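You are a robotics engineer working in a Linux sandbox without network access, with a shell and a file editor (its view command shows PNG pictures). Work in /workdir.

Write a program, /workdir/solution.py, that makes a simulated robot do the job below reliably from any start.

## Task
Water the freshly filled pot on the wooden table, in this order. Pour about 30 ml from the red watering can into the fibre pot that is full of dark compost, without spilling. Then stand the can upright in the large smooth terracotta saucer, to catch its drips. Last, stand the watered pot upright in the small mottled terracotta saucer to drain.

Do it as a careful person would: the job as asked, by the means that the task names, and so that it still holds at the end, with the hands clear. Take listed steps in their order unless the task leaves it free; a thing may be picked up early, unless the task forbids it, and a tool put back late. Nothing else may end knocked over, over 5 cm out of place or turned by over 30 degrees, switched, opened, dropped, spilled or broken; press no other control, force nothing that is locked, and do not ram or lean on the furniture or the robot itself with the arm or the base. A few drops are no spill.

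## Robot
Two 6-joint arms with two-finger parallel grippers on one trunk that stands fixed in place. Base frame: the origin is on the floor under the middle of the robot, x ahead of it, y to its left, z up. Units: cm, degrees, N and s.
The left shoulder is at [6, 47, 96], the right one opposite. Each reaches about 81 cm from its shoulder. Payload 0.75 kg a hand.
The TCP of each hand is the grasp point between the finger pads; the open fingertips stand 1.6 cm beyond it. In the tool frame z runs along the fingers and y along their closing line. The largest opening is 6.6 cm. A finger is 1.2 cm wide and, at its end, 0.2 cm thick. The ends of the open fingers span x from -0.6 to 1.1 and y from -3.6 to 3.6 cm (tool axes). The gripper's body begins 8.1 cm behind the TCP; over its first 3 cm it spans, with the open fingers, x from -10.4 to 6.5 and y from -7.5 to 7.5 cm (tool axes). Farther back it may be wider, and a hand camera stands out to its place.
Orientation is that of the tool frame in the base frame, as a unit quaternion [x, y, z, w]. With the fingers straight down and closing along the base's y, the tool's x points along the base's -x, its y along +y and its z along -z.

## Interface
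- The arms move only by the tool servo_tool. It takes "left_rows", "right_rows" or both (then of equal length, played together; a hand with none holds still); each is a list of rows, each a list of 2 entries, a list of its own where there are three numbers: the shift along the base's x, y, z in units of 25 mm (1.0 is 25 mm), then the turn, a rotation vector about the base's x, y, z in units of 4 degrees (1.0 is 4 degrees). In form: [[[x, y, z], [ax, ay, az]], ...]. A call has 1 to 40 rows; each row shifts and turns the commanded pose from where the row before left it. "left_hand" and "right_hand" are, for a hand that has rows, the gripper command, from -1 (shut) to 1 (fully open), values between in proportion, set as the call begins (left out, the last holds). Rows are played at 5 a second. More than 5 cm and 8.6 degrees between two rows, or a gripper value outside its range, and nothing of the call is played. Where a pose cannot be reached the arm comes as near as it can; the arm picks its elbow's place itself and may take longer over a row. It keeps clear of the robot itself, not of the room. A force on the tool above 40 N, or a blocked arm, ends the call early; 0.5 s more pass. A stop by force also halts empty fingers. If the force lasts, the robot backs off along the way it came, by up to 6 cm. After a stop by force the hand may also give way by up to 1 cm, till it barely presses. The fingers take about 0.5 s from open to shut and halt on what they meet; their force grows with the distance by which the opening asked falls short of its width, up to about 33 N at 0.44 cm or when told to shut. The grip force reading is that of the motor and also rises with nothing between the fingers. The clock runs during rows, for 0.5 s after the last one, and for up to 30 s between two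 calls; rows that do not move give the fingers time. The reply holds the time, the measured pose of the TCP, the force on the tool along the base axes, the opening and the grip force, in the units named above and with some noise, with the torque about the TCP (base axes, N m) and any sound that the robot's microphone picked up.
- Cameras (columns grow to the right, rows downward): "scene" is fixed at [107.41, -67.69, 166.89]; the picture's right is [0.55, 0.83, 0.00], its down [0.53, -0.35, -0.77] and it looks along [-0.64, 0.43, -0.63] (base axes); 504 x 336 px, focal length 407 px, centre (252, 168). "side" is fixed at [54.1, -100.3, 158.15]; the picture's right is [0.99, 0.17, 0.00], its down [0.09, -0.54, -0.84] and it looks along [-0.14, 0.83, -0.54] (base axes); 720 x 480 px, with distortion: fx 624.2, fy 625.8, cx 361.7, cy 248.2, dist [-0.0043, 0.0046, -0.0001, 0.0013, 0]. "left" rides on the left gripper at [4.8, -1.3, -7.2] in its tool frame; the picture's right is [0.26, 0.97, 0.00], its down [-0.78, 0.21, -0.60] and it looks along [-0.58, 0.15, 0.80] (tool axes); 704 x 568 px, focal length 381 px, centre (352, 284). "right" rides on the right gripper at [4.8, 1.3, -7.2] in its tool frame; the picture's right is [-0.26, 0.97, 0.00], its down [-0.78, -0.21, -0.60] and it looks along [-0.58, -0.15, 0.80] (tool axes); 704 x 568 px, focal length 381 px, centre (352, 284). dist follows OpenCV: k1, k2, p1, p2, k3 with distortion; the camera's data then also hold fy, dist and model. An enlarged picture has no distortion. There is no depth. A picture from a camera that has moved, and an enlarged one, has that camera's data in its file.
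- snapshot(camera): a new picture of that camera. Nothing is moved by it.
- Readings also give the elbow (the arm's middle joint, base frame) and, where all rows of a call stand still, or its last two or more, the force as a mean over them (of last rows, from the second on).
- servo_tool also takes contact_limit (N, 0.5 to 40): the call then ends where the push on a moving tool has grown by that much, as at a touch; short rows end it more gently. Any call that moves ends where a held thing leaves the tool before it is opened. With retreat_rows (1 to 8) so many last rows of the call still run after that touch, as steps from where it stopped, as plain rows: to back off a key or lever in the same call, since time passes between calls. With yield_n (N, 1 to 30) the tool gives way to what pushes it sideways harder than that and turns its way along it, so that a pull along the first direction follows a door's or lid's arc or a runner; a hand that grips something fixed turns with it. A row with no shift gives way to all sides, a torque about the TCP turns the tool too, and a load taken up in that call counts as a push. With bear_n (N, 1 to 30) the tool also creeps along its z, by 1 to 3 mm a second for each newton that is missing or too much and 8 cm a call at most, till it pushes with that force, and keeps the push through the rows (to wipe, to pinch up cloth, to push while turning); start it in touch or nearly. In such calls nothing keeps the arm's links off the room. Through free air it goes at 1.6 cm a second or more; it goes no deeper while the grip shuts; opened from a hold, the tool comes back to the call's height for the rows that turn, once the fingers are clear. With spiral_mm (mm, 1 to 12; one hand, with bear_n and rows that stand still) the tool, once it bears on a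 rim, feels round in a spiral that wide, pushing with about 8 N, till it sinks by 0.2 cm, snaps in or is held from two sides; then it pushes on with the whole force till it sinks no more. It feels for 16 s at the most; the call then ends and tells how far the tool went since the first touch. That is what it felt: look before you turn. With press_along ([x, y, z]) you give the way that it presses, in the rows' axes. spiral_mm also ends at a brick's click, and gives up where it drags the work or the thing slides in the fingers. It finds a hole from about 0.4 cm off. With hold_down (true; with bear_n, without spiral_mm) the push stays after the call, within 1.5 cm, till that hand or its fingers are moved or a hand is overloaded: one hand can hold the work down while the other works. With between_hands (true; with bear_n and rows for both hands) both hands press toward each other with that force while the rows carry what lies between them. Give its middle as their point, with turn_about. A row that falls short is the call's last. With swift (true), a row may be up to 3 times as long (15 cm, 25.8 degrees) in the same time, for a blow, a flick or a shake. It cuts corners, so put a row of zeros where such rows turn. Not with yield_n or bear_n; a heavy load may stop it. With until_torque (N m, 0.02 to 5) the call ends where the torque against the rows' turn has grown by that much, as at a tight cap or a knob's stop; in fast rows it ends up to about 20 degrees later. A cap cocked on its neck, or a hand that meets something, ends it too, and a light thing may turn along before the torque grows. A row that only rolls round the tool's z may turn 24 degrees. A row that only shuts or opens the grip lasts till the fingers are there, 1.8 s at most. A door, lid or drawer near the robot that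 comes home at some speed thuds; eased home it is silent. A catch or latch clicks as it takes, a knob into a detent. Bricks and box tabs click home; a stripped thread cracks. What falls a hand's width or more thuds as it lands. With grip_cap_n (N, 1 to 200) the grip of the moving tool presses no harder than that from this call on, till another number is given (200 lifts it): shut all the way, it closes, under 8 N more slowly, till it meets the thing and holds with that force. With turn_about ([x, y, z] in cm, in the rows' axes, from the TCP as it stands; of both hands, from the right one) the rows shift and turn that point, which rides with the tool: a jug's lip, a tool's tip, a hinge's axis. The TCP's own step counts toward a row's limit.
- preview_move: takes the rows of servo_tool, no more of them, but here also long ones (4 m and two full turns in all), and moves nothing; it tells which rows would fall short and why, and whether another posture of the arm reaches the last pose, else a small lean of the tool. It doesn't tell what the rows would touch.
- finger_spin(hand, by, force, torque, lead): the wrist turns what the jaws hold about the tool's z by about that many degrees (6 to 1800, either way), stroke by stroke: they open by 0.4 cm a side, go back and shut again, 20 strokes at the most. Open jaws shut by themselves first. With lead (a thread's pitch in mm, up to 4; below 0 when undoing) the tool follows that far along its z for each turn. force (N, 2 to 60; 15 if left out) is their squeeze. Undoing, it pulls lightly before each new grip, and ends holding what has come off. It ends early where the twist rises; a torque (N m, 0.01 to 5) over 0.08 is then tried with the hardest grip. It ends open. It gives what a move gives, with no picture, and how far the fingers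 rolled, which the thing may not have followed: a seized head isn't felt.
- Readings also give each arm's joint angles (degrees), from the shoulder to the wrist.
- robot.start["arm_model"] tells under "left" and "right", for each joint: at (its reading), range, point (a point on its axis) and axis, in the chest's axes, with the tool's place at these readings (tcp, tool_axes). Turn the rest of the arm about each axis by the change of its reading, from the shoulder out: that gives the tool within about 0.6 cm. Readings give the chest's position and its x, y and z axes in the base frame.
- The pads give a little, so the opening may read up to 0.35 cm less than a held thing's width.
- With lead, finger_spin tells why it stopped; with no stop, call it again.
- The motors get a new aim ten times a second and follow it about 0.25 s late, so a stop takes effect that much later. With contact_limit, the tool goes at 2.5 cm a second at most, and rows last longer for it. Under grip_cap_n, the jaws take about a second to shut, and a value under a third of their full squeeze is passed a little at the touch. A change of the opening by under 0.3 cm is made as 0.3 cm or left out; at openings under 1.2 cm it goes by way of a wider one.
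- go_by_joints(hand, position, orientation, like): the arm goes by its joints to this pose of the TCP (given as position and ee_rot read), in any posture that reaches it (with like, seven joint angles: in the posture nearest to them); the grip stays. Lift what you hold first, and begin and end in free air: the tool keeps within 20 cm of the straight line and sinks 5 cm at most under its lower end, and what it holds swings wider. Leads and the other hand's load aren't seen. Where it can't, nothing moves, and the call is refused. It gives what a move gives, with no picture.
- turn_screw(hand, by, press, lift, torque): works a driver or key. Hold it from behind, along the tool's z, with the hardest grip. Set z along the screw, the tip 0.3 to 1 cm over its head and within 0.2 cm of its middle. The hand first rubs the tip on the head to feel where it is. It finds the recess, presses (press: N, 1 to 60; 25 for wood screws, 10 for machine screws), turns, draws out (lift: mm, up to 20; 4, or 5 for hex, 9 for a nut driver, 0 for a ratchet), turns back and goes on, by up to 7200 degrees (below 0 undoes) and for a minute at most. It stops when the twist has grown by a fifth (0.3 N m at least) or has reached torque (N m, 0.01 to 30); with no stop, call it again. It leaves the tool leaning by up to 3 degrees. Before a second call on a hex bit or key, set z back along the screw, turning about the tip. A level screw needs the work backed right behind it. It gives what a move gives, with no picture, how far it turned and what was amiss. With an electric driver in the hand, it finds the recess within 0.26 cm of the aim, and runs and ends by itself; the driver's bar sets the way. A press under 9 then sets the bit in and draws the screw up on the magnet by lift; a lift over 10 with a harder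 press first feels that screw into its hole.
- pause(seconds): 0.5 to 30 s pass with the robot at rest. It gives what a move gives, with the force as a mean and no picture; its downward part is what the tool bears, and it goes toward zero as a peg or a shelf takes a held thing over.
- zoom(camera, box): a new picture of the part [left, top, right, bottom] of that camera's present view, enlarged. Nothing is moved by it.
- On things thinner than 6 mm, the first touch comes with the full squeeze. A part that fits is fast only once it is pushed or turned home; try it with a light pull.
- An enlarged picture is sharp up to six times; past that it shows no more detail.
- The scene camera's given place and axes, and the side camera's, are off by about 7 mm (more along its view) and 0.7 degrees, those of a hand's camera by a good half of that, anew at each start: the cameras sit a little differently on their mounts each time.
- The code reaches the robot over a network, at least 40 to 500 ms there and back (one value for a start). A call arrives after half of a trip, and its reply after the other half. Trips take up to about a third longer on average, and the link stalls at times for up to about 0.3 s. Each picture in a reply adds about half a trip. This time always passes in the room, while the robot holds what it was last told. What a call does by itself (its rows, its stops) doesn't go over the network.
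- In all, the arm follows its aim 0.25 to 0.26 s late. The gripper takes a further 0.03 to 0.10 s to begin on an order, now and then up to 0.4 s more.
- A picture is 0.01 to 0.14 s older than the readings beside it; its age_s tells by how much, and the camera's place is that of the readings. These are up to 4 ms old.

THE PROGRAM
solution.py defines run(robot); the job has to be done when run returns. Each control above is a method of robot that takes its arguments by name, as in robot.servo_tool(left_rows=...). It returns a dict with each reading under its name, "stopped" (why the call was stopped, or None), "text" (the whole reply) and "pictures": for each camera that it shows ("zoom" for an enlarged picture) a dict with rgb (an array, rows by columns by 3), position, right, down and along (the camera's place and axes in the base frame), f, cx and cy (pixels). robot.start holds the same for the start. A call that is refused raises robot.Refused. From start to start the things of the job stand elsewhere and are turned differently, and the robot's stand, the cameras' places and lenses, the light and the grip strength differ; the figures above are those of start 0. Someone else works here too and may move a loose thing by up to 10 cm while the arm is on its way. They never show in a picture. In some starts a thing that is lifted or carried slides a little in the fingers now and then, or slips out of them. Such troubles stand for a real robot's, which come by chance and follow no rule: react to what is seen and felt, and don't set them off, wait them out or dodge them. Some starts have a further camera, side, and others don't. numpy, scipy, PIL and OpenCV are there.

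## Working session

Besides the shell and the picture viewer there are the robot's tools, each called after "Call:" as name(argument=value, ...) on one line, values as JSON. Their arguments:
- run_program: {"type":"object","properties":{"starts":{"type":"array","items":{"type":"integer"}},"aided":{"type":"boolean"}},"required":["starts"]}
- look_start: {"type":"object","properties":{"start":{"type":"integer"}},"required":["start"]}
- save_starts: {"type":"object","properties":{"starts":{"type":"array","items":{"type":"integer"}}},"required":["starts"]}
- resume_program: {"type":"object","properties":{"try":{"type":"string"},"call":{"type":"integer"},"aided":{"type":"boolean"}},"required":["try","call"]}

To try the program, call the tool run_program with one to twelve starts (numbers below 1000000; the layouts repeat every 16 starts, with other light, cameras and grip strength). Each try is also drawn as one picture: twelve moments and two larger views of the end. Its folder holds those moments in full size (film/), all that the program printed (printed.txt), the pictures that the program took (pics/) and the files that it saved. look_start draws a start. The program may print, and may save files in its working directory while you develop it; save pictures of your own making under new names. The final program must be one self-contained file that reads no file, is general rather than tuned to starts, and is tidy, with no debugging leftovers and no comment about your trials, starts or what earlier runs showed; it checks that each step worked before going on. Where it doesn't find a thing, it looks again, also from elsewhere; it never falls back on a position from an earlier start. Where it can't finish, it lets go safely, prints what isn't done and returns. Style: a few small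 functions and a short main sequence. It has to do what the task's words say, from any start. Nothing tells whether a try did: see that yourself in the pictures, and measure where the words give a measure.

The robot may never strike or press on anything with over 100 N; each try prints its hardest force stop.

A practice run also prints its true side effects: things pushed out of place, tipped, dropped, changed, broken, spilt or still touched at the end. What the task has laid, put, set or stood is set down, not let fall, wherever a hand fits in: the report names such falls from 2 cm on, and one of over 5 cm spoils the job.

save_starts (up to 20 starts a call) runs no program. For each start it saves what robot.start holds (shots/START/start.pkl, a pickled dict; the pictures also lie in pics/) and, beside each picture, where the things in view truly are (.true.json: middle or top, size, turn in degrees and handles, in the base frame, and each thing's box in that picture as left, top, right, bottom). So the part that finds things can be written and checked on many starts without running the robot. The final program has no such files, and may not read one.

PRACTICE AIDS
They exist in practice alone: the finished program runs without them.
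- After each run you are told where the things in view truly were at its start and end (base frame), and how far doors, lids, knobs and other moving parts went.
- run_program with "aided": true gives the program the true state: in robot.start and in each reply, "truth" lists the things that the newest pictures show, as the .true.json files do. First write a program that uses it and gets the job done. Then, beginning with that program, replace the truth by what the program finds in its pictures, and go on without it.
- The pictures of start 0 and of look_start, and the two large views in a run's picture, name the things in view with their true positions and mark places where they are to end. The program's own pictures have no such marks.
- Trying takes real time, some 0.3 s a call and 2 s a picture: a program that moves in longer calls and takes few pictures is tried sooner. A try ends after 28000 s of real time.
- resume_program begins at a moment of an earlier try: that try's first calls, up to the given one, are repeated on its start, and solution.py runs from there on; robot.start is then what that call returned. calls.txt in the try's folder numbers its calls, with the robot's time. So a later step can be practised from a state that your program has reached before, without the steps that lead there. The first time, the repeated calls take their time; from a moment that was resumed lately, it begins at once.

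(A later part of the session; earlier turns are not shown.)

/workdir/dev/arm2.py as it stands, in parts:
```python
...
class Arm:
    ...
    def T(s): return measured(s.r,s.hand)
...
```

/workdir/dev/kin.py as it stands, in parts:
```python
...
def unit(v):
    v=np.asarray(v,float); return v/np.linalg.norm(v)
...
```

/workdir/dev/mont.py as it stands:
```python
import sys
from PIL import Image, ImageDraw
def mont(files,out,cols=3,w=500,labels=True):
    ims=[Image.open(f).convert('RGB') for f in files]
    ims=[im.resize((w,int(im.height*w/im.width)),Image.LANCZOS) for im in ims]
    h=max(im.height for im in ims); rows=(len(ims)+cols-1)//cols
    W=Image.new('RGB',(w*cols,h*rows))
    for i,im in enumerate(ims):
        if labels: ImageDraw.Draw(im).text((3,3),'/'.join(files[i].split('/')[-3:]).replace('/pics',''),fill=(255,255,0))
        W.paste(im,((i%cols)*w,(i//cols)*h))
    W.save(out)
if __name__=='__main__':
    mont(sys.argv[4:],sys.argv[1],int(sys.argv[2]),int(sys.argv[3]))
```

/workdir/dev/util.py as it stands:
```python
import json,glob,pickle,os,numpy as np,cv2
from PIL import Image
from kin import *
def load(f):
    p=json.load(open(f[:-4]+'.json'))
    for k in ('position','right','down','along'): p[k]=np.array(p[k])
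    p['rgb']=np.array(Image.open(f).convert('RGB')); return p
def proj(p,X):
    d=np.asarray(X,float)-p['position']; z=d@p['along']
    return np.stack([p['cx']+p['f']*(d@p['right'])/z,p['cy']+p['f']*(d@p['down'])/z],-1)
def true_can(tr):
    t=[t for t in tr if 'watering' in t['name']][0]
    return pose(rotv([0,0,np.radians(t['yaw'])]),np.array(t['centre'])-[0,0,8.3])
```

Call:
run_program(starts=[1,4,5,7,8,11], aided=true)

```text
start 1: the program ran to its end; ended at 19 s after 14 calls; force stops 0; side effects: none; picture: runs/017_start1/film.png
truly, at the start (base frame, cm): small watering can middle [56.5, -13.9, 93.3], turned 107.0 degrees; filled fibre pot middle [48.7, 10.5, 89.5], turned 136.0 degrees; plant saucer middle [38.4, -19.8, 86.4], turned 90.0 degrees; plant saucer middle [51.5, 29.1, 86.0], turned -3.0 degrees; plant mister trigger middle [37.4, -84.5, 103.0], turned to -0.0 degrees (shut 0.0, open 20.0); wooden plant label middle [37.9, 24.6, 85.7], turned 165.0 degrees; wooden plant label middle [38.0, 24.6, 85.5], turned 165.0 degrees; wooden plant label middle [37.9, 24.6, 85.3], turned 165.0 degrees; wooden plant label middle [37.9, 24.6, 85.1], turned 166.0 degrees; plant mister middle [40.0, -83.0, 96.2], turned 30.0 degrees; wooden pot tamper middle [37.0, 40.0, 88.3], turned 90.0 degrees; bamboo tray middle [51.6, 10.5, 86.1], turned 92.0 degrees; empty fibre pot middle [37.5, 50.0, 87.9], turned 150.0 degrees; steel seed scoop middle [55.5, 38.5, 85.4], turned -5.0 degrees; bowl of vermiculite middle [57.0, -80.0, 87.5], turned 90.0 degrees
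truly, at the end (base frame, cm): small watering can middle [56.5, -13.9, 93.3], turned 107.0 degrees; filled fibre pot middle [48.7, 10.5, 89.5], turned 136.0 degrees; plant saucer middle [38.4, -19.8, 86.4], turned 90.0 degrees; plant saucer middle [51.5, 29.1, 86.0], turned -3.0 degrees; wooden pot tamper middle [37.0, 40.0, 88.3], turned 90.0 degrees; wooden plant label middle [37.9, 24.6, 85.7], turned 165.0 degrees; wooden plant label middle [38.0, 24.6, 85.5], turned 165.0 degrees; wooden plant label middle [37.9, 24.6, 85.3], turned 165.0 degrees; wooden plant label middle [37.9, 24.6, 85.1], turned 166.0 degrees; empty fibre pot middle [37.5, 50.0, 87.9], turned 150.0 degrees; steel seed scoop middle [55.5, 38.5, 85.4], turned -5.0 degrees; bamboo tray middle [51.6, 10.5, 86.1], turned 92.0 degrees; jar of coriander seed middle [51.5, 57.5, 87.9], turned 90.0 degrees; plant label marked coriander middle [61.0, 50.0, 85.1], turned 102.0 degrees; kitchen roll middle [41.0, 66.0, 96.5], turned 90.0 degrees; wooden dibber middle [67.9, 49.6, 85.7], turned 25.0 degrees
truly, parts that move: plant mister trigger turns from 0 (shut) to 20 (open) degrees: -0 at the start, -0 to -0 on the way, -0 at the end
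[[-175.  175.]
 [-104.   70.]
 [   2.  178.]
 [-175.  175.]
 [-105.  126.]
 [-175.  175.]] [[-175.  175.]
 [-104.   70.]
 [   2.  178.]
 [-175.  175.]
 [-105.  126.]
 [-175.  175.]]
[ 53.85  -7.23 111.98 -36.68  36.88  51.02]
[ 53.85  -1.23 121.78 -55.61  25.75  73.  ]
[ 50.66   9.   117.46 -66.47  20.55  82.88]

start 4: the program ran to its end; ended at 19 s after 14 calls; force stops 0; side effects: none; picture: runs/017_start4/film.png
truly, at the start (base frame, cm): small watering can middle [57.0, -25.3, 93.3], turned 90.0 degrees; filled fibre pot middle [53.7, 5.4, 89.5], turned 136.0 degrees; plant saucer middle [42.4, -19.8, 86.4], turned 99.0 degrees; plant saucer middle [60.2, 25.3, 86.0], turned 92.0 degrees; wooden plant label middle [42.9, 19.6, 85.7], turned 165.0 degrees; wooden plant label middle [43.0, 19.6, 85.5], turned 165.0 degrees; wooden plant label middle [42.9, 19.6, 85.3], turned 165.0 degrees; wooden plant label middle [42.9, 19.6, 85.1], turned 166.0 degrees; plant mister middle [45.0, -88.0, 96.2], turned 30.0 degrees; wooden pot tamper middle [42.0, 35.0, 88.3], turned 90.0 degrees; bamboo tray middle [56.6, 5.4, 86.1], turned 92.0 degrees; empty fibre pot middle [42.5, 45.0, 87.9], turned 150.0 degrees
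truly, at the end (base frame, cm): small watering can middle [57.0, -25.3, 93.3], turned 90.0 degrees; filled fibre pot middle [53.7, 5.4, 89.5], turned 136.0 degrees; plant saucer middle [42.4, -19.8, 86.4], turned 99.0 degrees; plant saucer middle [60.2, 25.3, 86.0], turned 92.0 degrees; wooden pot tamper middle [42.0, 35.0, 88.3], turned 90.0 degrees; steel seed scoop middle [60.5, 33.5, 85.4], turned -5.0 degrees; empty fibre pot middle [42.5, 45.0, 87.9], turned 150.0 degrees; wooden plant label middle [42.9, 19.6, 85.7], turned 165.0 degrees; wooden plant label middle [43.0, 19.6, 85.5], turned 165.0 degrees; wooden plant label middle [42.9, 19.6, 85.3], turned 165.0 degrees; wooden plant label middle [42.9, 19.6, 85.1], turned 166.0 degrees; lid middle [56.5, 52.5, 90.6], turned 90.0 degrees; jar of coriander seed middle [56.5, 52.5, 87.9], turned 90.0 degrees; plant label marked coriander middle [66.0, 45.0, 85.1], turned 102.0 degrees; bamboo tray middle [56.6, 5.4, 86.1], turned 92.0 degrees; kitchen roll middle [46.0, 61.0, 96.5], turned 90.0 degrees
[[-175.  175.]
 [-104.   70.]
 [   2.  178.]
 [-175.  175.]
 [-105.  126.]
 [-175.  175.]] [[-175.  175.]
 [-104.   70.]
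 [   2.  178.]
 [-175.  175.]
 [-105.  126.]
 [-175.  175.]]
[ 52.31   5.69  96.59 -33.59  38.05  46.67]
[ 52.31  10.69 106.03 -48.59  27.04  64.34]
[ 49.79  20.21 100.27 -53.03  22.96  67.91]

start 5: the program crashed; ended at 1 s after 2 calls; force stops 0; side effects: none; picture: runs/017_start5/film.png
truly, at the start (base frame, cm): small watering can middle [60.1, -20.5, 93.3], turned 103.0 degrees; filled fibre pot middle [53.7, 5.5, 89.5], turned 136.0 degrees; plant saucer middle [42.6, -13.9, 86.4], turned 176.0 degrees; plant saucer middle [55.0, 23.0, 86.0], turned 90.0 degrees; plant mister trigger middle [42.4, -89.5, 103.0], turned to -0.0 degrees (shut 0.0, open 20.0); wooden plant label middle [42.9, 19.6, 85.7], turned 165.0 degrees; wooden plant label middle [43.0, 19.6, 85.5], turned 165.0 degrees; wooden plant label middle [42.9, 19.6, 85.3], turned 165.0 degrees; wooden plant label middle [42.9, 19.6, 85.1], turned 166.0 degrees; plant mister middle [45.0, -88.0, 96.2], turned 30.0 degrees; wooden pot tamper middle [42.0, 35.0, 88.3], turned 90.0 degrees; bamboo tray middle [56.6, 5.5, 86.1], turned 92.0 degrees
truly, at the end (base frame, cm): small watering can middle [60.1, -20.5, 93.3], turned 103.0 degrees; filled fibre pot middle [53.7, 5.5, 89.5], turned 136.0 degrees; plant saucer middle [42.6, -13.9, 86.4], turned 176.0 degrees; plant saucer middle [55.0, 23.0, 86.0], turned 90.0 degrees; plant mister trigger middle [42.4, -89.5, 103.0], turned to -0.0 degrees (shut 0.0, open 20.0); wooden plant label middle [42.9, 19.6, 85.7], turned 165.0 degrees; wooden plant label middle [43.0, 19.6, 85.5], turned 165.0 degrees; wooden plant label middle [42.9, 19.6, 85.3], turned 165.0 degrees; wooden plant label middle [42.9, 19.6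, 85.1], turned 166.0 degrees; plant mister middle [45.0, -88.0, 96.2], turned 30.0 degrees; wooden pot tamper middle [42.0, 35.0, 88.3], turned 90.0 degrees; bamboo tray middle [56.6, 5.5, 86.1], turned 92.0 degrees
truly, parts that move: plant mister trigger turns from 0 (shut) to 20 (open) degrees: -0 at the start, -0 to -0 on the way, -0 at the end
[[-175.  175.]
 [-104.   70.]
 [   2.  178.]
 [-175.  175.]
 [-105.  126.]
 [-175.  175.]] [[-175.  175.]
 [-104.   70.]
 [   2.  178.]
 [-175.  175.]
 [-105.  126.]
 [-175.  175.]]
Traceback (most recent call last):
  File "solution.py", line 297, in run
    for X,h in ((big,12),(small,10),(pot,7)): zoom_on(robot,'scene',s['pictures']['scene'],X,h)
                                              ~~~~~~~^^^^^^^^^^^^^^^^^^^^^^^^^^^^^^^^^^^^^^^^^^
  File "solution.py", line 68, in zoom_on
    return robot.zoom(camera=cam,box=[float(u[0]-h*W/H),float(u[1]-h),float(u[0]+h*W/H),float(u[1]+h)])
           ~~~~~~~~~~^^^^^^^^^^^^^^^^^^^^^^^^^^^^^^^^^^^^^^^^^^^^^^^^^^^^^^^^^^^^^^^^^^^^^^^^^^^^^^^^^^
Refused: 340.647392652843 is not a number from 0 to 336

start 7: the program ran to its end; ended at 15 s after 14 calls; force stops 0; side effects: none; picture: runs/017_start7/film.png
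truly, at the start (base frame, cm): small watering can middle [57.0, -20.3, 93.3], turned 90.0 degrees; filled fibre pot middle [53.7, 10.5, 89.5], turned 136.0 degrees; plant saucer middle [41.8, -17.6, 86.4], turned -83.0 degrees; plant saucer middle [61.6, 30.6, 86.0], turned -95.0 degrees; plant mister trigger middle [42.4, -84.5, 103.0], turned to -0.0 degrees (shut 0.0, open 20.0); plant mister middle [45.0, -83.0, 96.2], turned 30.0 degrees; wooden plant label middle [42.9, 24.6, 85.7], turned 165.0 degrees; wooden plant label middle [43.0, 24.6, 85.5], turned 165.0 degrees; wooden plant label middle [42.9, 24.6, 85.3], turned 165.0 degrees; wooden plant label middle [42.9, 24.6, 85.1], turned 166.0 degrees; bamboo tray middle [56.6, 10.5, 86.1], turned 92.0 degrees; wooden pot tamper middle [42.0, 40.0, 88.3], turned 90.0 degrees
truly, at the end (base frame, cm): small watering can middle [57.0, -20.3, 93.3], turned 90.0 degrees; filled fibre pot middle [53.7, 10.5, 89.5], turned 136.0 degrees; plant saucer middle [41.8, -17.6, 86.4], turned -83.0 degrees; plant saucer middle [61.6, 30.6, 86.0], turned -95.0 degrees; wooden pot tamper middle [42.0, 40.0, 88.3], turned 90.0 degrees; steel seed scoop middle [60.5, 38.5, 85.4], turned -5.0 degrees; wooden plant label middle [42.9, 24.6, 85.7], turned 165.0 degrees; wooden plant label middle [43.0, 24.6, 85.5], turned 165.0 degrees; wooden plant label middle [42.9, 24.6, 85.3], turned 165.0 degrees; wooden plant label middle [42.9, 24.6, 85.1], turned 166.0 degrees; empty fibre pot middle [42.5, 50.0, 87.9], turned 150.0 degrees; lid middle [56.5, 57.5, 90.6], turned 90.0 degrees; plant label marked coriander middle [66.0, 50.0, 85.1], turned 102.0 degrees; jar of coriander seed middle [56.5, 57.5, 87.9], turned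 90.0 degrees; bamboo tray middle [56.6, 10.5, 86.1], turned 92.0 degrees; kitchen roll middle [46.0, 66.0, 96.5], turned 90.0 degrees
truly, parts that move: plant mister trigger turns from 0 (shut) to 20 (open) degrees: -0 at the start, -0 to -0 on the way, -0 at the end
[[-175.  175.]
 [-104.   70.]
 [   2.  178.]
 [-175.  175.]
 [-105.  126.]
 [-175.  175.]] [[-175.  175.]
 [-104.   70.]
 [   2.  178.]
 [-175.  175.]
 [-105.  126.]
 [-175.  175.]]
[ 47.15  -1.44 105.42 -30.12  33.95  40.94]
[ 47.15   4.14 114.98 -48.31  22.04  61.38]
[ 44.88  14.22 109.66 -56.72  17.6   69.05]

start 8: the program ran to its end; ended at 22 s after 14 calls; force stops 0; side effects: none; picture: runs/017_start8/film.png
truly, at the start (base frame, cm): small watering can middle [52.0, -20.3, 93.3], turned 90.0 degrees; filled fibre pot middle [48.7, 10.4, 89.5], turned 136.0 degrees; plant saucer middle [38.8, -8.9, 86.4], turned 0.0 degrees; plant saucer middle [53.7, 28.2, 86.0], turned -6.0 degrees; plant mister middle [40.0, -83.0, 96.2], turned 30.0 degrees; wooden plant label middle [37.9, 24.6, 85.7], turned 165.0 degrees; wooden plant label middle [38.0, 24.6, 85.5], turned 165.0 degrees; wooden plant label middle [37.9, 24.6, 85.3], turned 165.0 degrees; wooden plant label middle [37.9, 24.6, 85.1], turned 166.0 degrees; bamboo tray middle [51.6, 10.4, 86.1], turned 92.0 degrees; wooden pot tamper middle [37.0, 40.0, 88.3], turned 90.0 degrees; bowl of vermiculite middle [57.0, -80.0, 87.5], turned 90.0 degrees
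truly, at the end (base frame, cm): small watering can middle [52.0, -20.3, 93.3], turned 90.0 degrees; filled fibre pot middle [48.7, 10.4, 89.5], turned 136.0 degrees; plant saucer middle [38.8, -8.9, 86.4], turned 0.0 degrees; plant saucer middle [53.7, 28.2, 86.0], turned -6.0 degrees; wooden pot tamper middle [37.0, 40.0, 88.3], turned 90.0 degrees; wooden plant label middle [37.9, 24.6, 85.7], turned 165.0 degrees; wooden plant label middle [38.0, 24.6, 85.5], turned 165.0 degrees; wooden plant label middle [37.9, 24.6, 85.3], turned 165.0 degrees; wooden plant label middle [37.9, 24.6, 85.1], turned 166.0 degrees; steel seed scoop middle [55.5, 38.5, 85.4], turned -5.0 degrees; empty fibre pot middle [37.5, 50.0, 87.9], turned 150.0 degrees; lid middle [51.5, 57.5, 90.6], turned 90.0 degrees; bamboo tray middle [51.6, 10.4, 86.1], turned 92.0 degrees; jar of coriander seed middle [51.5, 57.5, 87.9], turned 90.0 degrees; plant label marked coriander middle [61.0, 50.0, 85.1], turned 102.0 degrees; kitchen roll middle [41.0, 66.0, 96.5], turned 90.0 degrees
[[-175.  175.]
 [-104.   70.]
 [   2.  178.]
 [-175.  175.]
 [-105.  126.]
 [-175.  175.]] [[-175.  175.]
 [-104.   70.]
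 [   2.  178.]
 [-175.  175.]
 [-105.  126.]
 [-175.  175.]]
[ 54.    -7.12 111.84 -36.78  37.    51.19]
[ 54.    -1.13 121.64 -55.61  25.88  73.09]
[ 50.8    9.08 117.32 -66.36  20.68  82.86]

start 11: the program ran to its end; ended at 15 s after 14 calls; force stops 0; side effects: none; picture: runs/017_start11/film.png
truly, at the start (base frame, cm): small watering can middle [54.4, -14.8, 93.3], turned -103.0 degrees; filled fibre pot middle [48.7, 10.5, 89.5], turned 136.0 degrees; plant saucer middle [37.2, -19.2, 86.4], turned -85.0 degrees; plant saucer middle [52.5, 28.2, 86.0], turned -101.0 degrees; plant mister trigger middle [37.4, -84.5, 103.0], turned to -0.0 degrees (shut 0.0, open 20.0); plant mister middle [40.0, -83.0, 96.2], turned 30.0 degrees; wooden plant label middle [37.9, 24.6, 85.7], turned 165.0 degrees; wooden plant label middle [38.0, 24.6, 85.5], turned 165.0 degrees; wooden plant label middle [37.9, 24.6, 85.3], turned 165.0 degrees; wooden plant label middle [37.9, 24.6, 85.1], turned 166.0 degrees; bamboo tray middle [51.6, 10.5, 86.1], turned 92.0 degrees; wooden pot tamper middle [37.0, 40.0, 88.3], turned 90.0 degrees; bowl of vermiculite middle [57.0, -80.0, 87.5], turned 90.0 degrees
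truly, at the end (base frame, cm): small watering can middle [54.4, -14.8, 93.3], turned -103.0 degrees; filled fibre pot middle [48.7, 10.5, 89.5], turned 136.0 degrees; plant saucer middle [37.2, -19.2, 86.4], turned -85.0 degrees; plant saucer middle [52.5, 28.2, 86.0], turned -101.0 degrees; wooden pot tamper middle [37.0, 40.0, 88.3], turned 90.0 degrees; wooden plant label middle [37.9, 24.6, 85.7], turned 165.0 degrees; wooden plant label middle [38.0, 24.6, 85.5], turned 165.0 degrees; wooden plant label middle [37.9, 24.6, 85.3], turned 165.0 degrees; wooden plant label middle [37.9, 24.6, 85.1], turned 166.0 degrees; steel seed scoop middle [55.5, 38.5, 85.4], turned -5.0 degrees; empty fibre pot middle [37.5, 50.0, 87.9], turned 150.0 degrees; bamboo tray middle [51.6, 10.5, 86.1], turned 92.0 degrees; lid middle [51.5, 57.5, 90.6], turned 90.0 degrees; jar of coriander seed middle [51.5, 57.5, 87.9], turned 90.0 degrees; plant label marked coriander middle [61.0, 50.0, 85.1], turned 102.0 degrees; kitchen roll middle [41.0, 66.0, 96.5], turned 90.0 degrees
truly, parts that move: plant mister trigger turns from 0 (shut) to 20 (open) degrees: -0 at the start, -0 to -0 on the way, -0 at the end
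[[-175.  175.]
 [-104.   70.]
 [   2.  178.]
 [-175.  175.]
 [-105.  126.]
 [-175.  175.]] [[-175.  175.]
 [-104.   70.]
 [   2.  178.]
 [-175.  175.]
 [-105.  126.]
 [-175.  175.]]
[ 53.88  -7.25 111.99 -36.69  36.92  51.04]
[ 53.88  -1.26 121.8  -55.6   25.78  73.  ]
[ 50.68   8.97 117.48 -66.45  20.57  82.88]
```

```bash
cd /workdir; ls runs/017_start1/pics | tr '\n' ' '; python3 dev/mont.py my/a.png 4 500 $(ls runs/017_start1/pics/*.png | grep -v 000_) $(ls runs/017_start8/pics/*.png | grep -v 000_)
```

```text
000_left.json 000_left.png 000_right.json 000_right.png 000_scene.json 000_scene.png 000_side.json 000_side.png 001_zoom.json 001_zoom.png 002_zoom.json 002_zoom.png 003_zoom.json 003_zoom.png 005_left.json 005_left.png 009_left.json 009_left.png 011_left.json 011_left.png 014_left.json 014_left.png 016_right.json 016_right.png 
```

View /workdir/my/a.png

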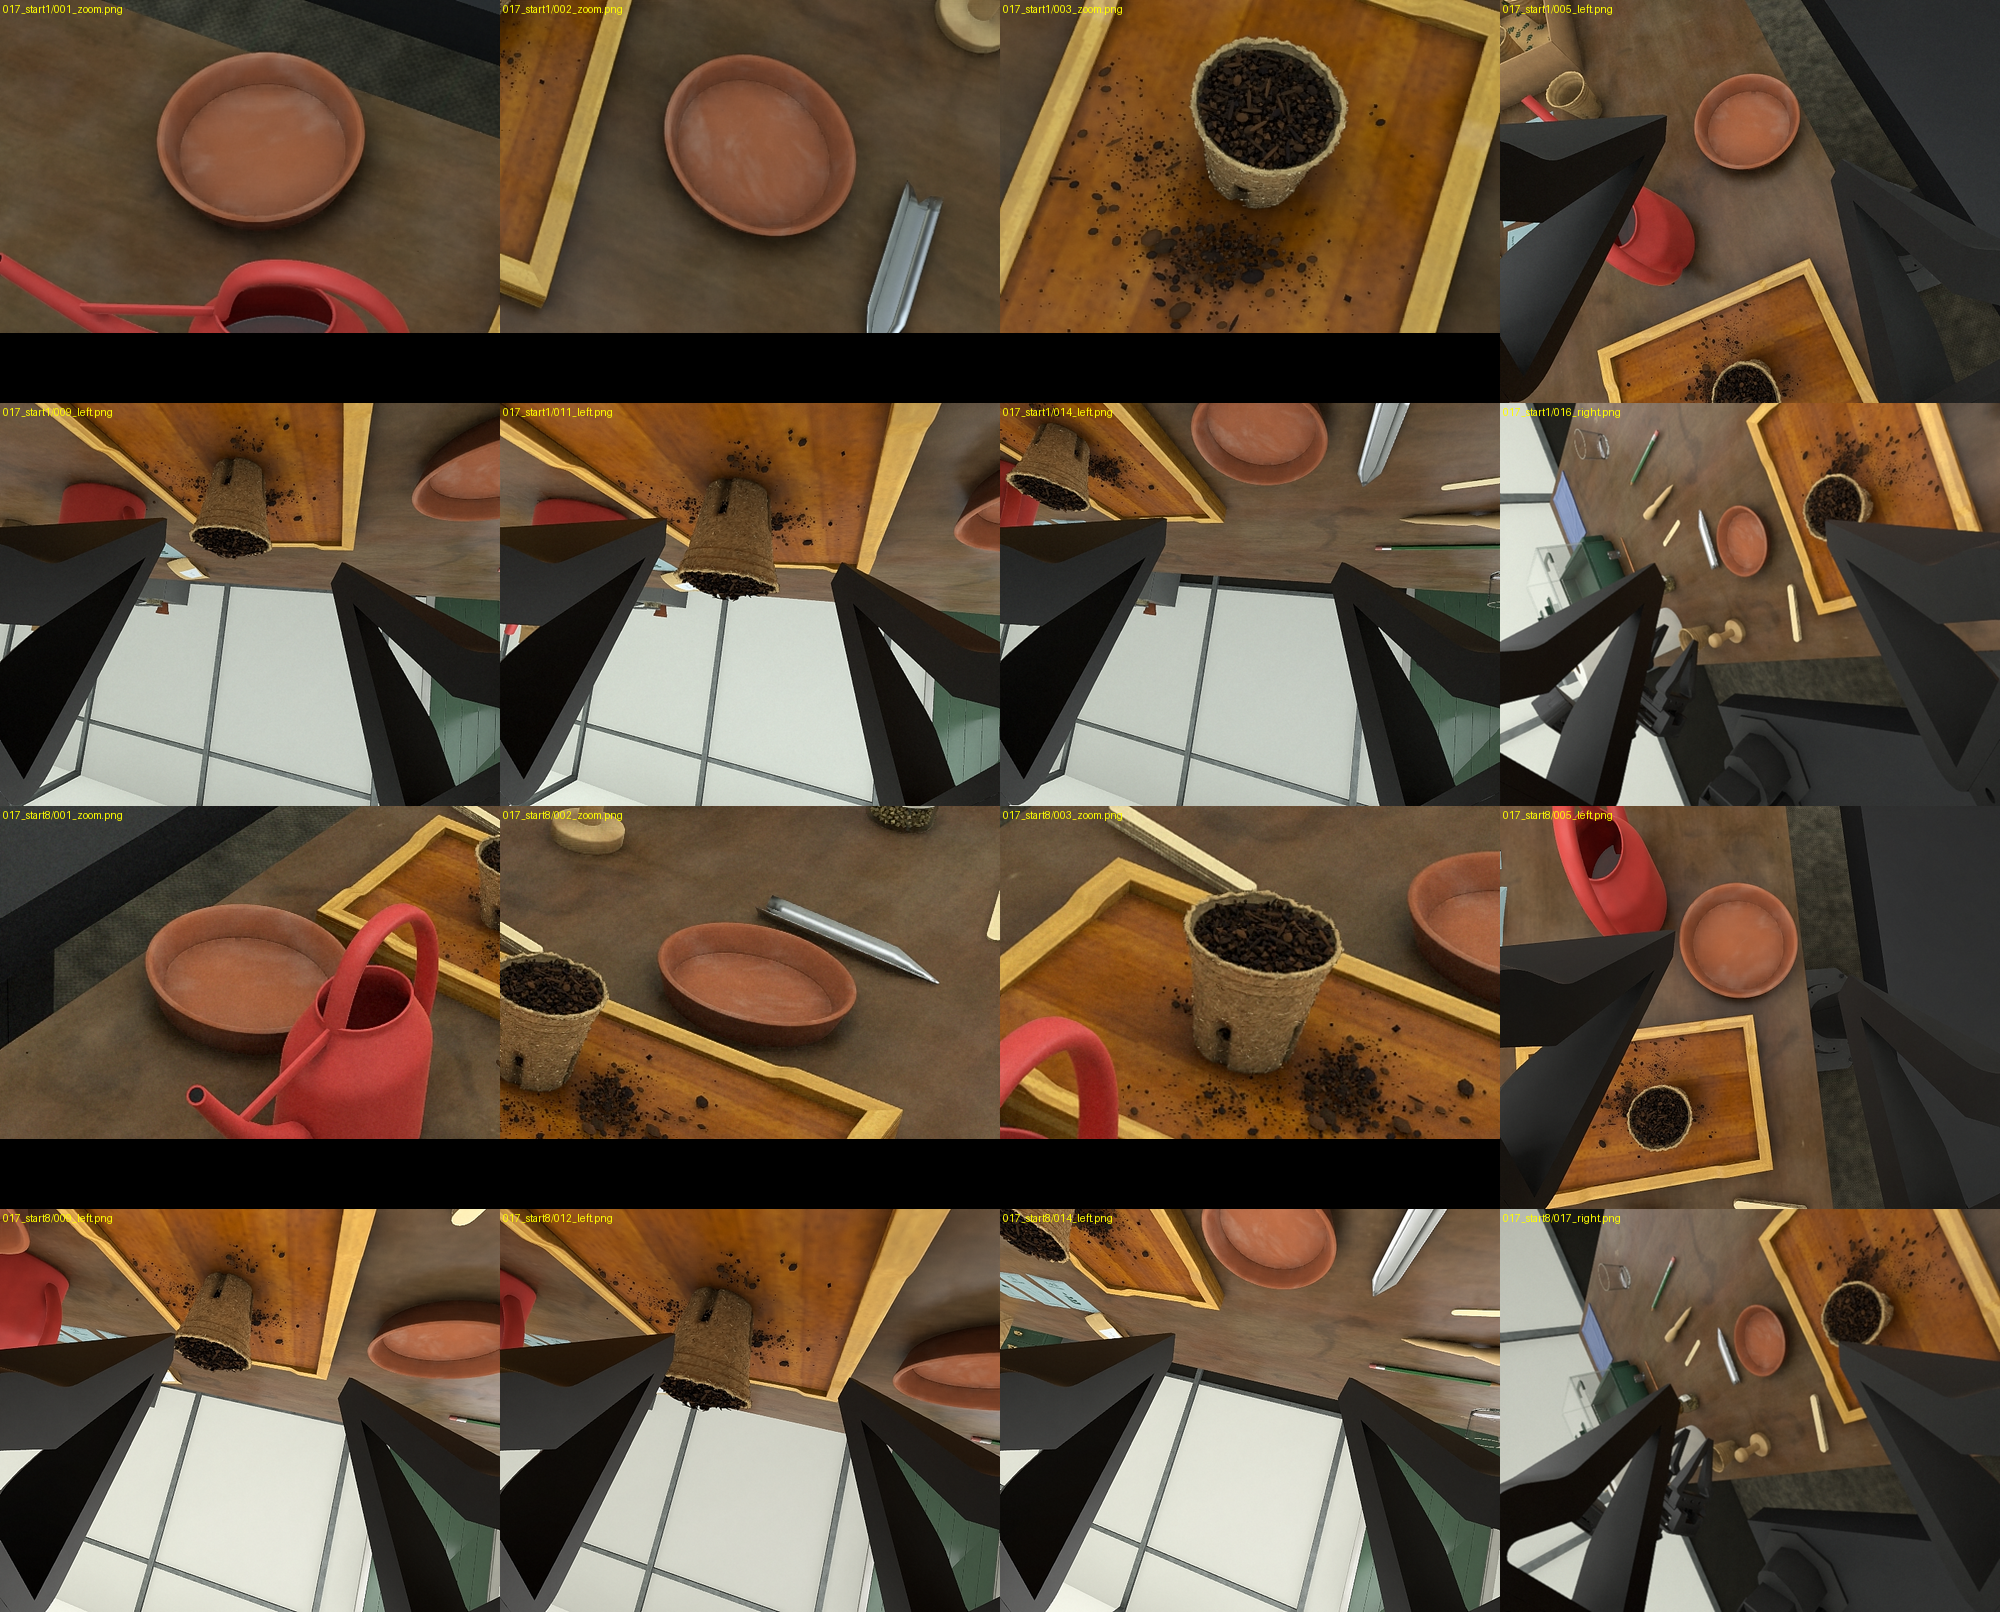

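```bash
cd /workdir; cat > dev/t7.py <<'EOF'
import cv2,numpy as np,glob,sys
from PIL import Image
rows=[]
for f,box in [('runs/017_start1/pics/011_left.png',(170,50,490,310)),('runs/017_start8/pics/012_left.png',(170,50,490,310)),(sorted(glob.glob('runs/017_start7/pics/*left.png'))[3],(170,50,490,310)),('runs/017_start8/pics/003_zoom.png',(120,40,440,300)),('runs/017_start8/pics/001_zoom.png',(100,40,420,300))]:
    im=np.array(Image.open(f).convert('RGB').crop(box)); r=cv2.GaussianBlur(im.astype(np.float32),(0,0),1.0)+8; L=np.log(r)
    fs=[(L[...,2]-L[...,0]+1.6)/1.6,(L[...,0]-L[...,1])/1.0,(L[...,1]-2.5)/2.7,(L[...,2]-2.2)/2.7,(L[...,0]+L[...,2]-2*L[...,1]+.6)/1.2]
    rows.append(np.hstack([im]+[np.repeat((np.clip(x,0,1)*255).astype(np.uint8)[...,None],3,2) for x in fs]))
Image.fromarray(np.vstack(rows)).save('my/a.png')
EOF
python3 dev/t7.py
```

```text
(no output)
```

View /workdir/my/a.png

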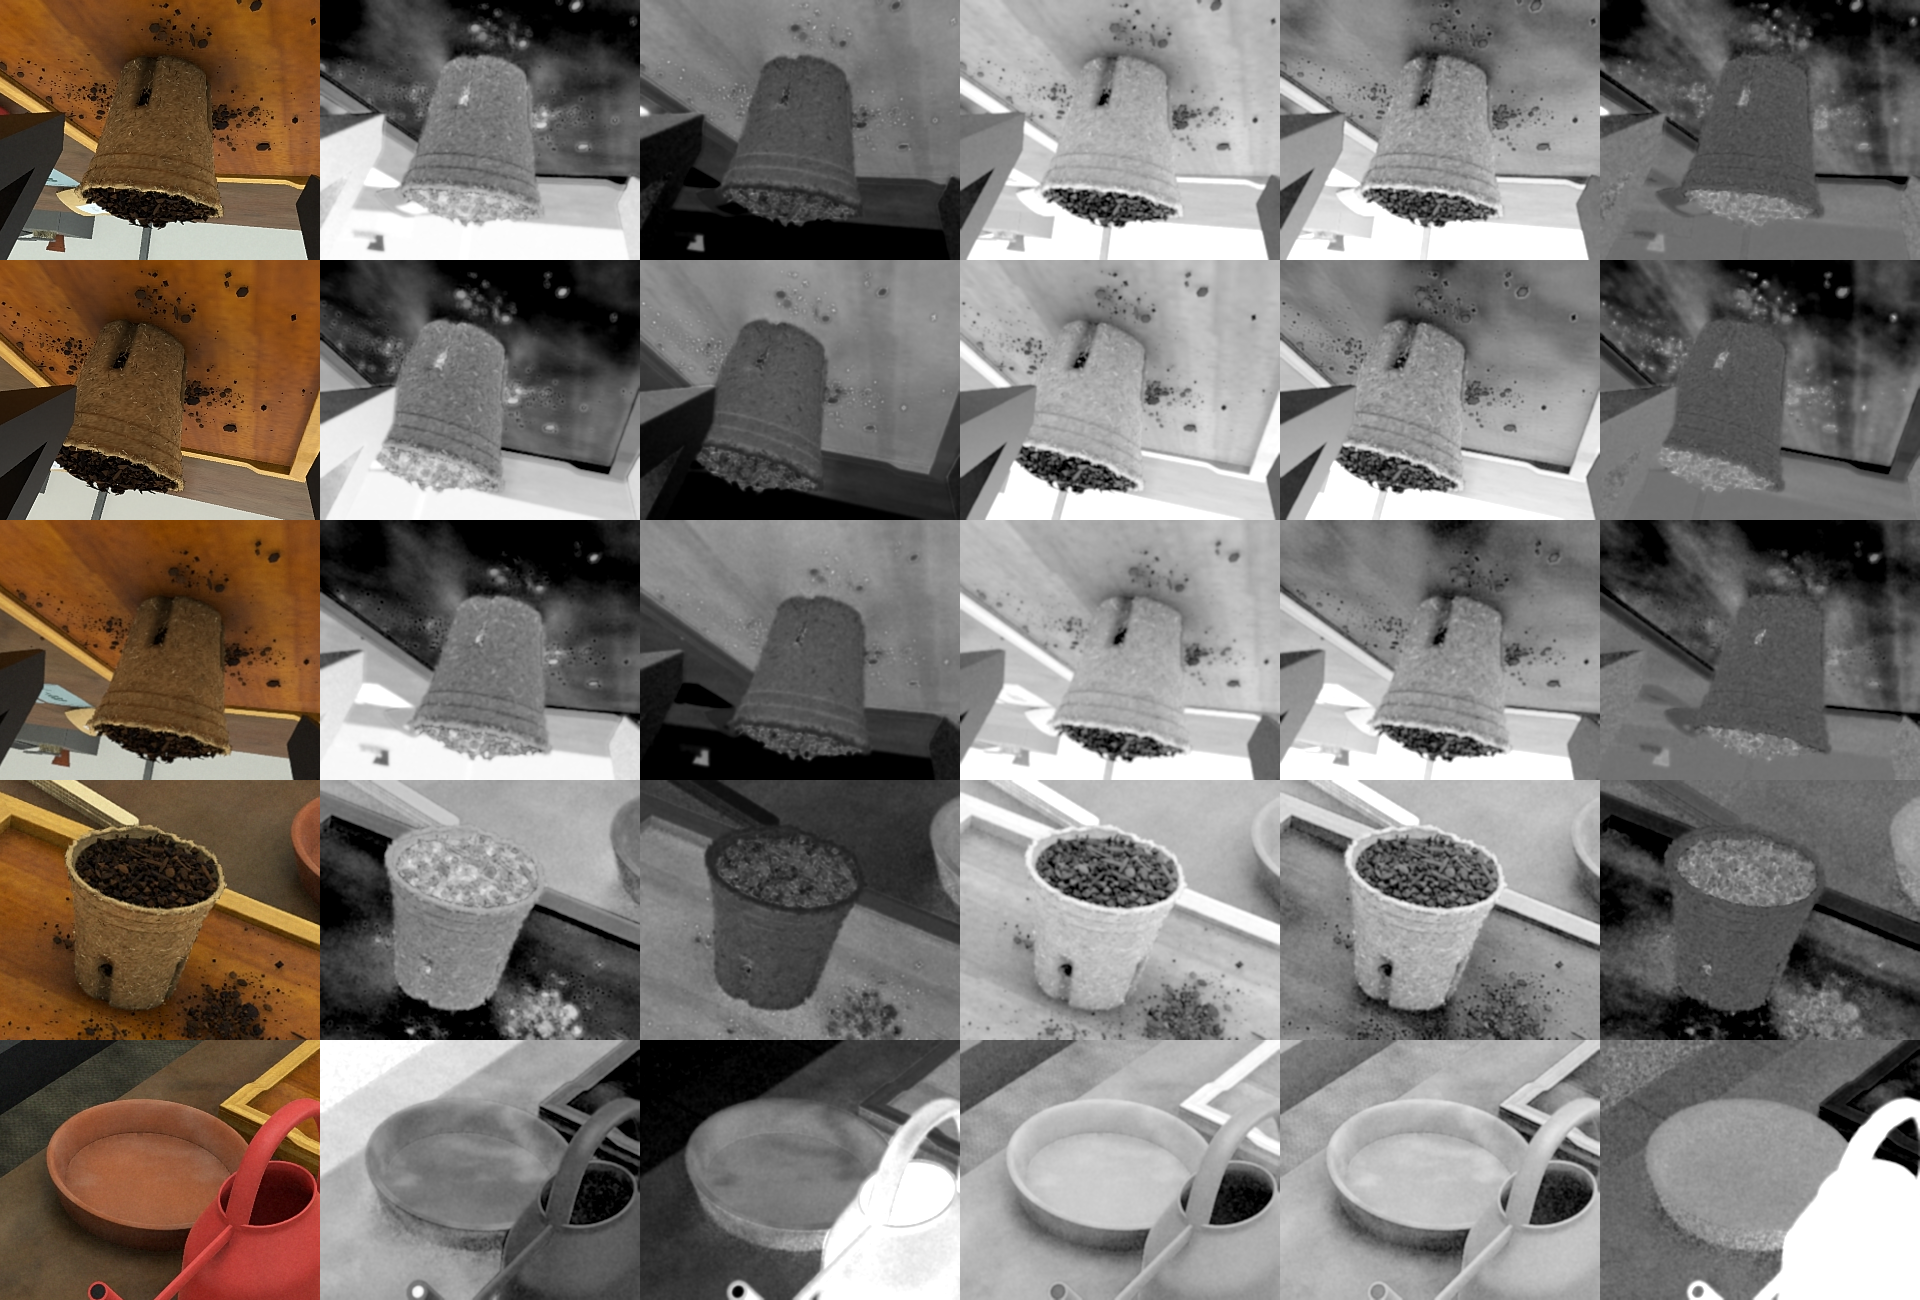

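```bash
cd /workdir; cat > dev/t8.py <<'EOF'
import sys; sys.path.insert(0,'dev')
from util import *
np.set_printoptions(suppress=True,linewidth=200,precision=2)
out={}
for i in range(20):
  for cam in ('scene','side'):
    f=f'shots/{i}/pics/000_{cam}.png'; p=load(f); tr=json.load(open(f[:-4]+'.true.json'))
    if isinstance(tr,dict): tr=tr.get('things',tr)
    if cam=='side' and i<20: print(i,p.get('dist'),p['f'],p.get('fy'),p['rgb'].shape,end=' | ')
    r=cv2.GaussianBlur(p['rgb'].astype(np.float32),(0,0),1.0)+6; L=np.log(r); C=np.stack([L[...,0]-L[...,1],L[...,2]-L[...,1],L[...,1]],-1)
    def at(X):
        u=proj(p,X).astype(int)
        if 2<u[0]<C.shape[1]-2 and 2<u[1]<C.shape[0]-2: return np.median(C[u[1]-2:u[1]+3,u[0]-2:u[0]+3].reshape(-1,3),0)
    for t in tr:
        c=np.array(t['centre']); n=t['name']
        if 'saucer' in n: out.setdefault('saucer%d'%t['size'][0],[]).append(at(c))
        if 'filled' in n:
            out.setdefault('compost',[]).append(at(c+[0,0,2.7])); d=p['position']-c; d[2]=0
            out.setdefault('wall',[]).append(at(c+unit(d)*2.5)); out.setdefault('tray',[]).append(at(c+[11,0,-3])); out.setdefault('table',[]).append(at(c+[24,0,-4.5]))
        if 'watering' in n: out.setdefault('can',[]).append(at(tf0:=true_can([t])@np.array([4.35,0,3,1]))[:3] if 0 else at((true_can([t])@np.array([4.35,0,3,1]))[:3]))
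print()
for k,v in out.items():
    v=np.array([x for x in v if x is not None]); print(k,len(v),np.percentile(v,[5,50,95],axis=0).T.tolist().__repr__()[:0],*np.percentile(v,[5,50,95],axis=0).T)
EOF
python3 dev/t8.py
```

```text
0 [-0.0043, 0.0046, -0.0001, 0.0013, 0] 624.2 625.8 (480, 720, 3) | 1 [-0.0043, 0.0046, -0.0001, 0.0013, 0] 628.4 630.1 (480, 720, 3) | 2 [-0.0043, 0.0046, -0.0001, 0.0013, 0] 650.9 652.6 (480, 720, 3) | 3 [-0.0043, 0.0046, -0.0001, 0.0013, 0] 433.1 434.2 (480, 720, 3) | 4 [-0.0043, 0.0046, -0.0001, 0.0013, 0] 530.9 532.3 (480, 720, 3) | 5 [-0.0043, 0.0046, -0.0001, 0.0013, 0] 563.2 564.6 (480, 720, 3) | 6 [-0.0043, 0.0046, -0.0001, 0.0013, 0] 462.3 463.5 (480, 720, 3) | 7 [-0.0043, 0.0046, -0.0001, 0.0013, 0] 650.9 652.6 (480, 720, 3) | 8 [-0.0043, 0.0046, -0.0001, 0.0013, 0] 546.9 548.3 (480, 720, 3) | 9 [-0.0043, 0.0046, -0.0001, 0.0013, 0] 491.2 492.5 (480, 720, 3) | 10 [-0.0043, 0.0046, -0.0001, 0.0013, 0] 650.9 652.6 (480, 720, 3) | 11 [-0.0043, 0.0046, -0.0001, 0.0013, 0] 649.4 651.1 (480, 720, 3) | 12 [-0.0043, 0.0046, -0.0001, 0.0013, 0] 557.7 559.2 (480, 720, 3) | 13 [-0.0043, 0.0046, -0.0001, 0.0013, 0] 465.1 466.3 (480, 720, 3) | 14 [-0.0043, 0.0046, -0.0001, 0.0013, 0] 576.1 577.6 (480, 720, 3) | 15 [-0.0043, 0.0046, -0.0001, 0.0013, 0] 481.6 482.8 (480, 720, 3) | 16 [-0.0043, 0.0046, -0.0001, 0.0013, 0] 551.5 552.9 (480, 720, 3) | 17 [-0.0043, 0.0046, -0.0001, 0.0013, 0] 650.9 652.6 (480, 720, 3) | 18 [-0.0043, 0.0046, -0.0001, 0.0013, 0] 562.9 564.3 (480, 720, 3) | 19 [-0.0043, 0.0046, -0.0001, 0.0013, 0] 459.0 460.1 (480, 720, 3) | 
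can 40  [0.93 1.04 1.17] [-0.17 -0.11 -0.06] [3.81 4.14 4.29]
compost 40  [0.23 0.31 0.38] [-0.44 -0.34 -0.29] [3.18 3.45 3.93]
wall 40  [0.2  0.28 0.49] [-0.7  -0.48 -0.39] [3.86 4.45 4.65]
tray 40  [0.48 0.55 0.62] [-1.4  -0.8  -0.63] [4.31 4.43 4.56]
table 35  [0.19 0.24 0.29] [-0.41 -0.34 -0.25] [4.34 4.46 4.6 ]
saucer15 40  [0.47 0.52 0.57] [-0.43 -0.4  -0.35] [4.49 4.63 4.7 ]
saucer11 40  [0.44 0.49 0.55] [-0.41 -0.37 -0.31] [4.56 4.63 4.73]
```

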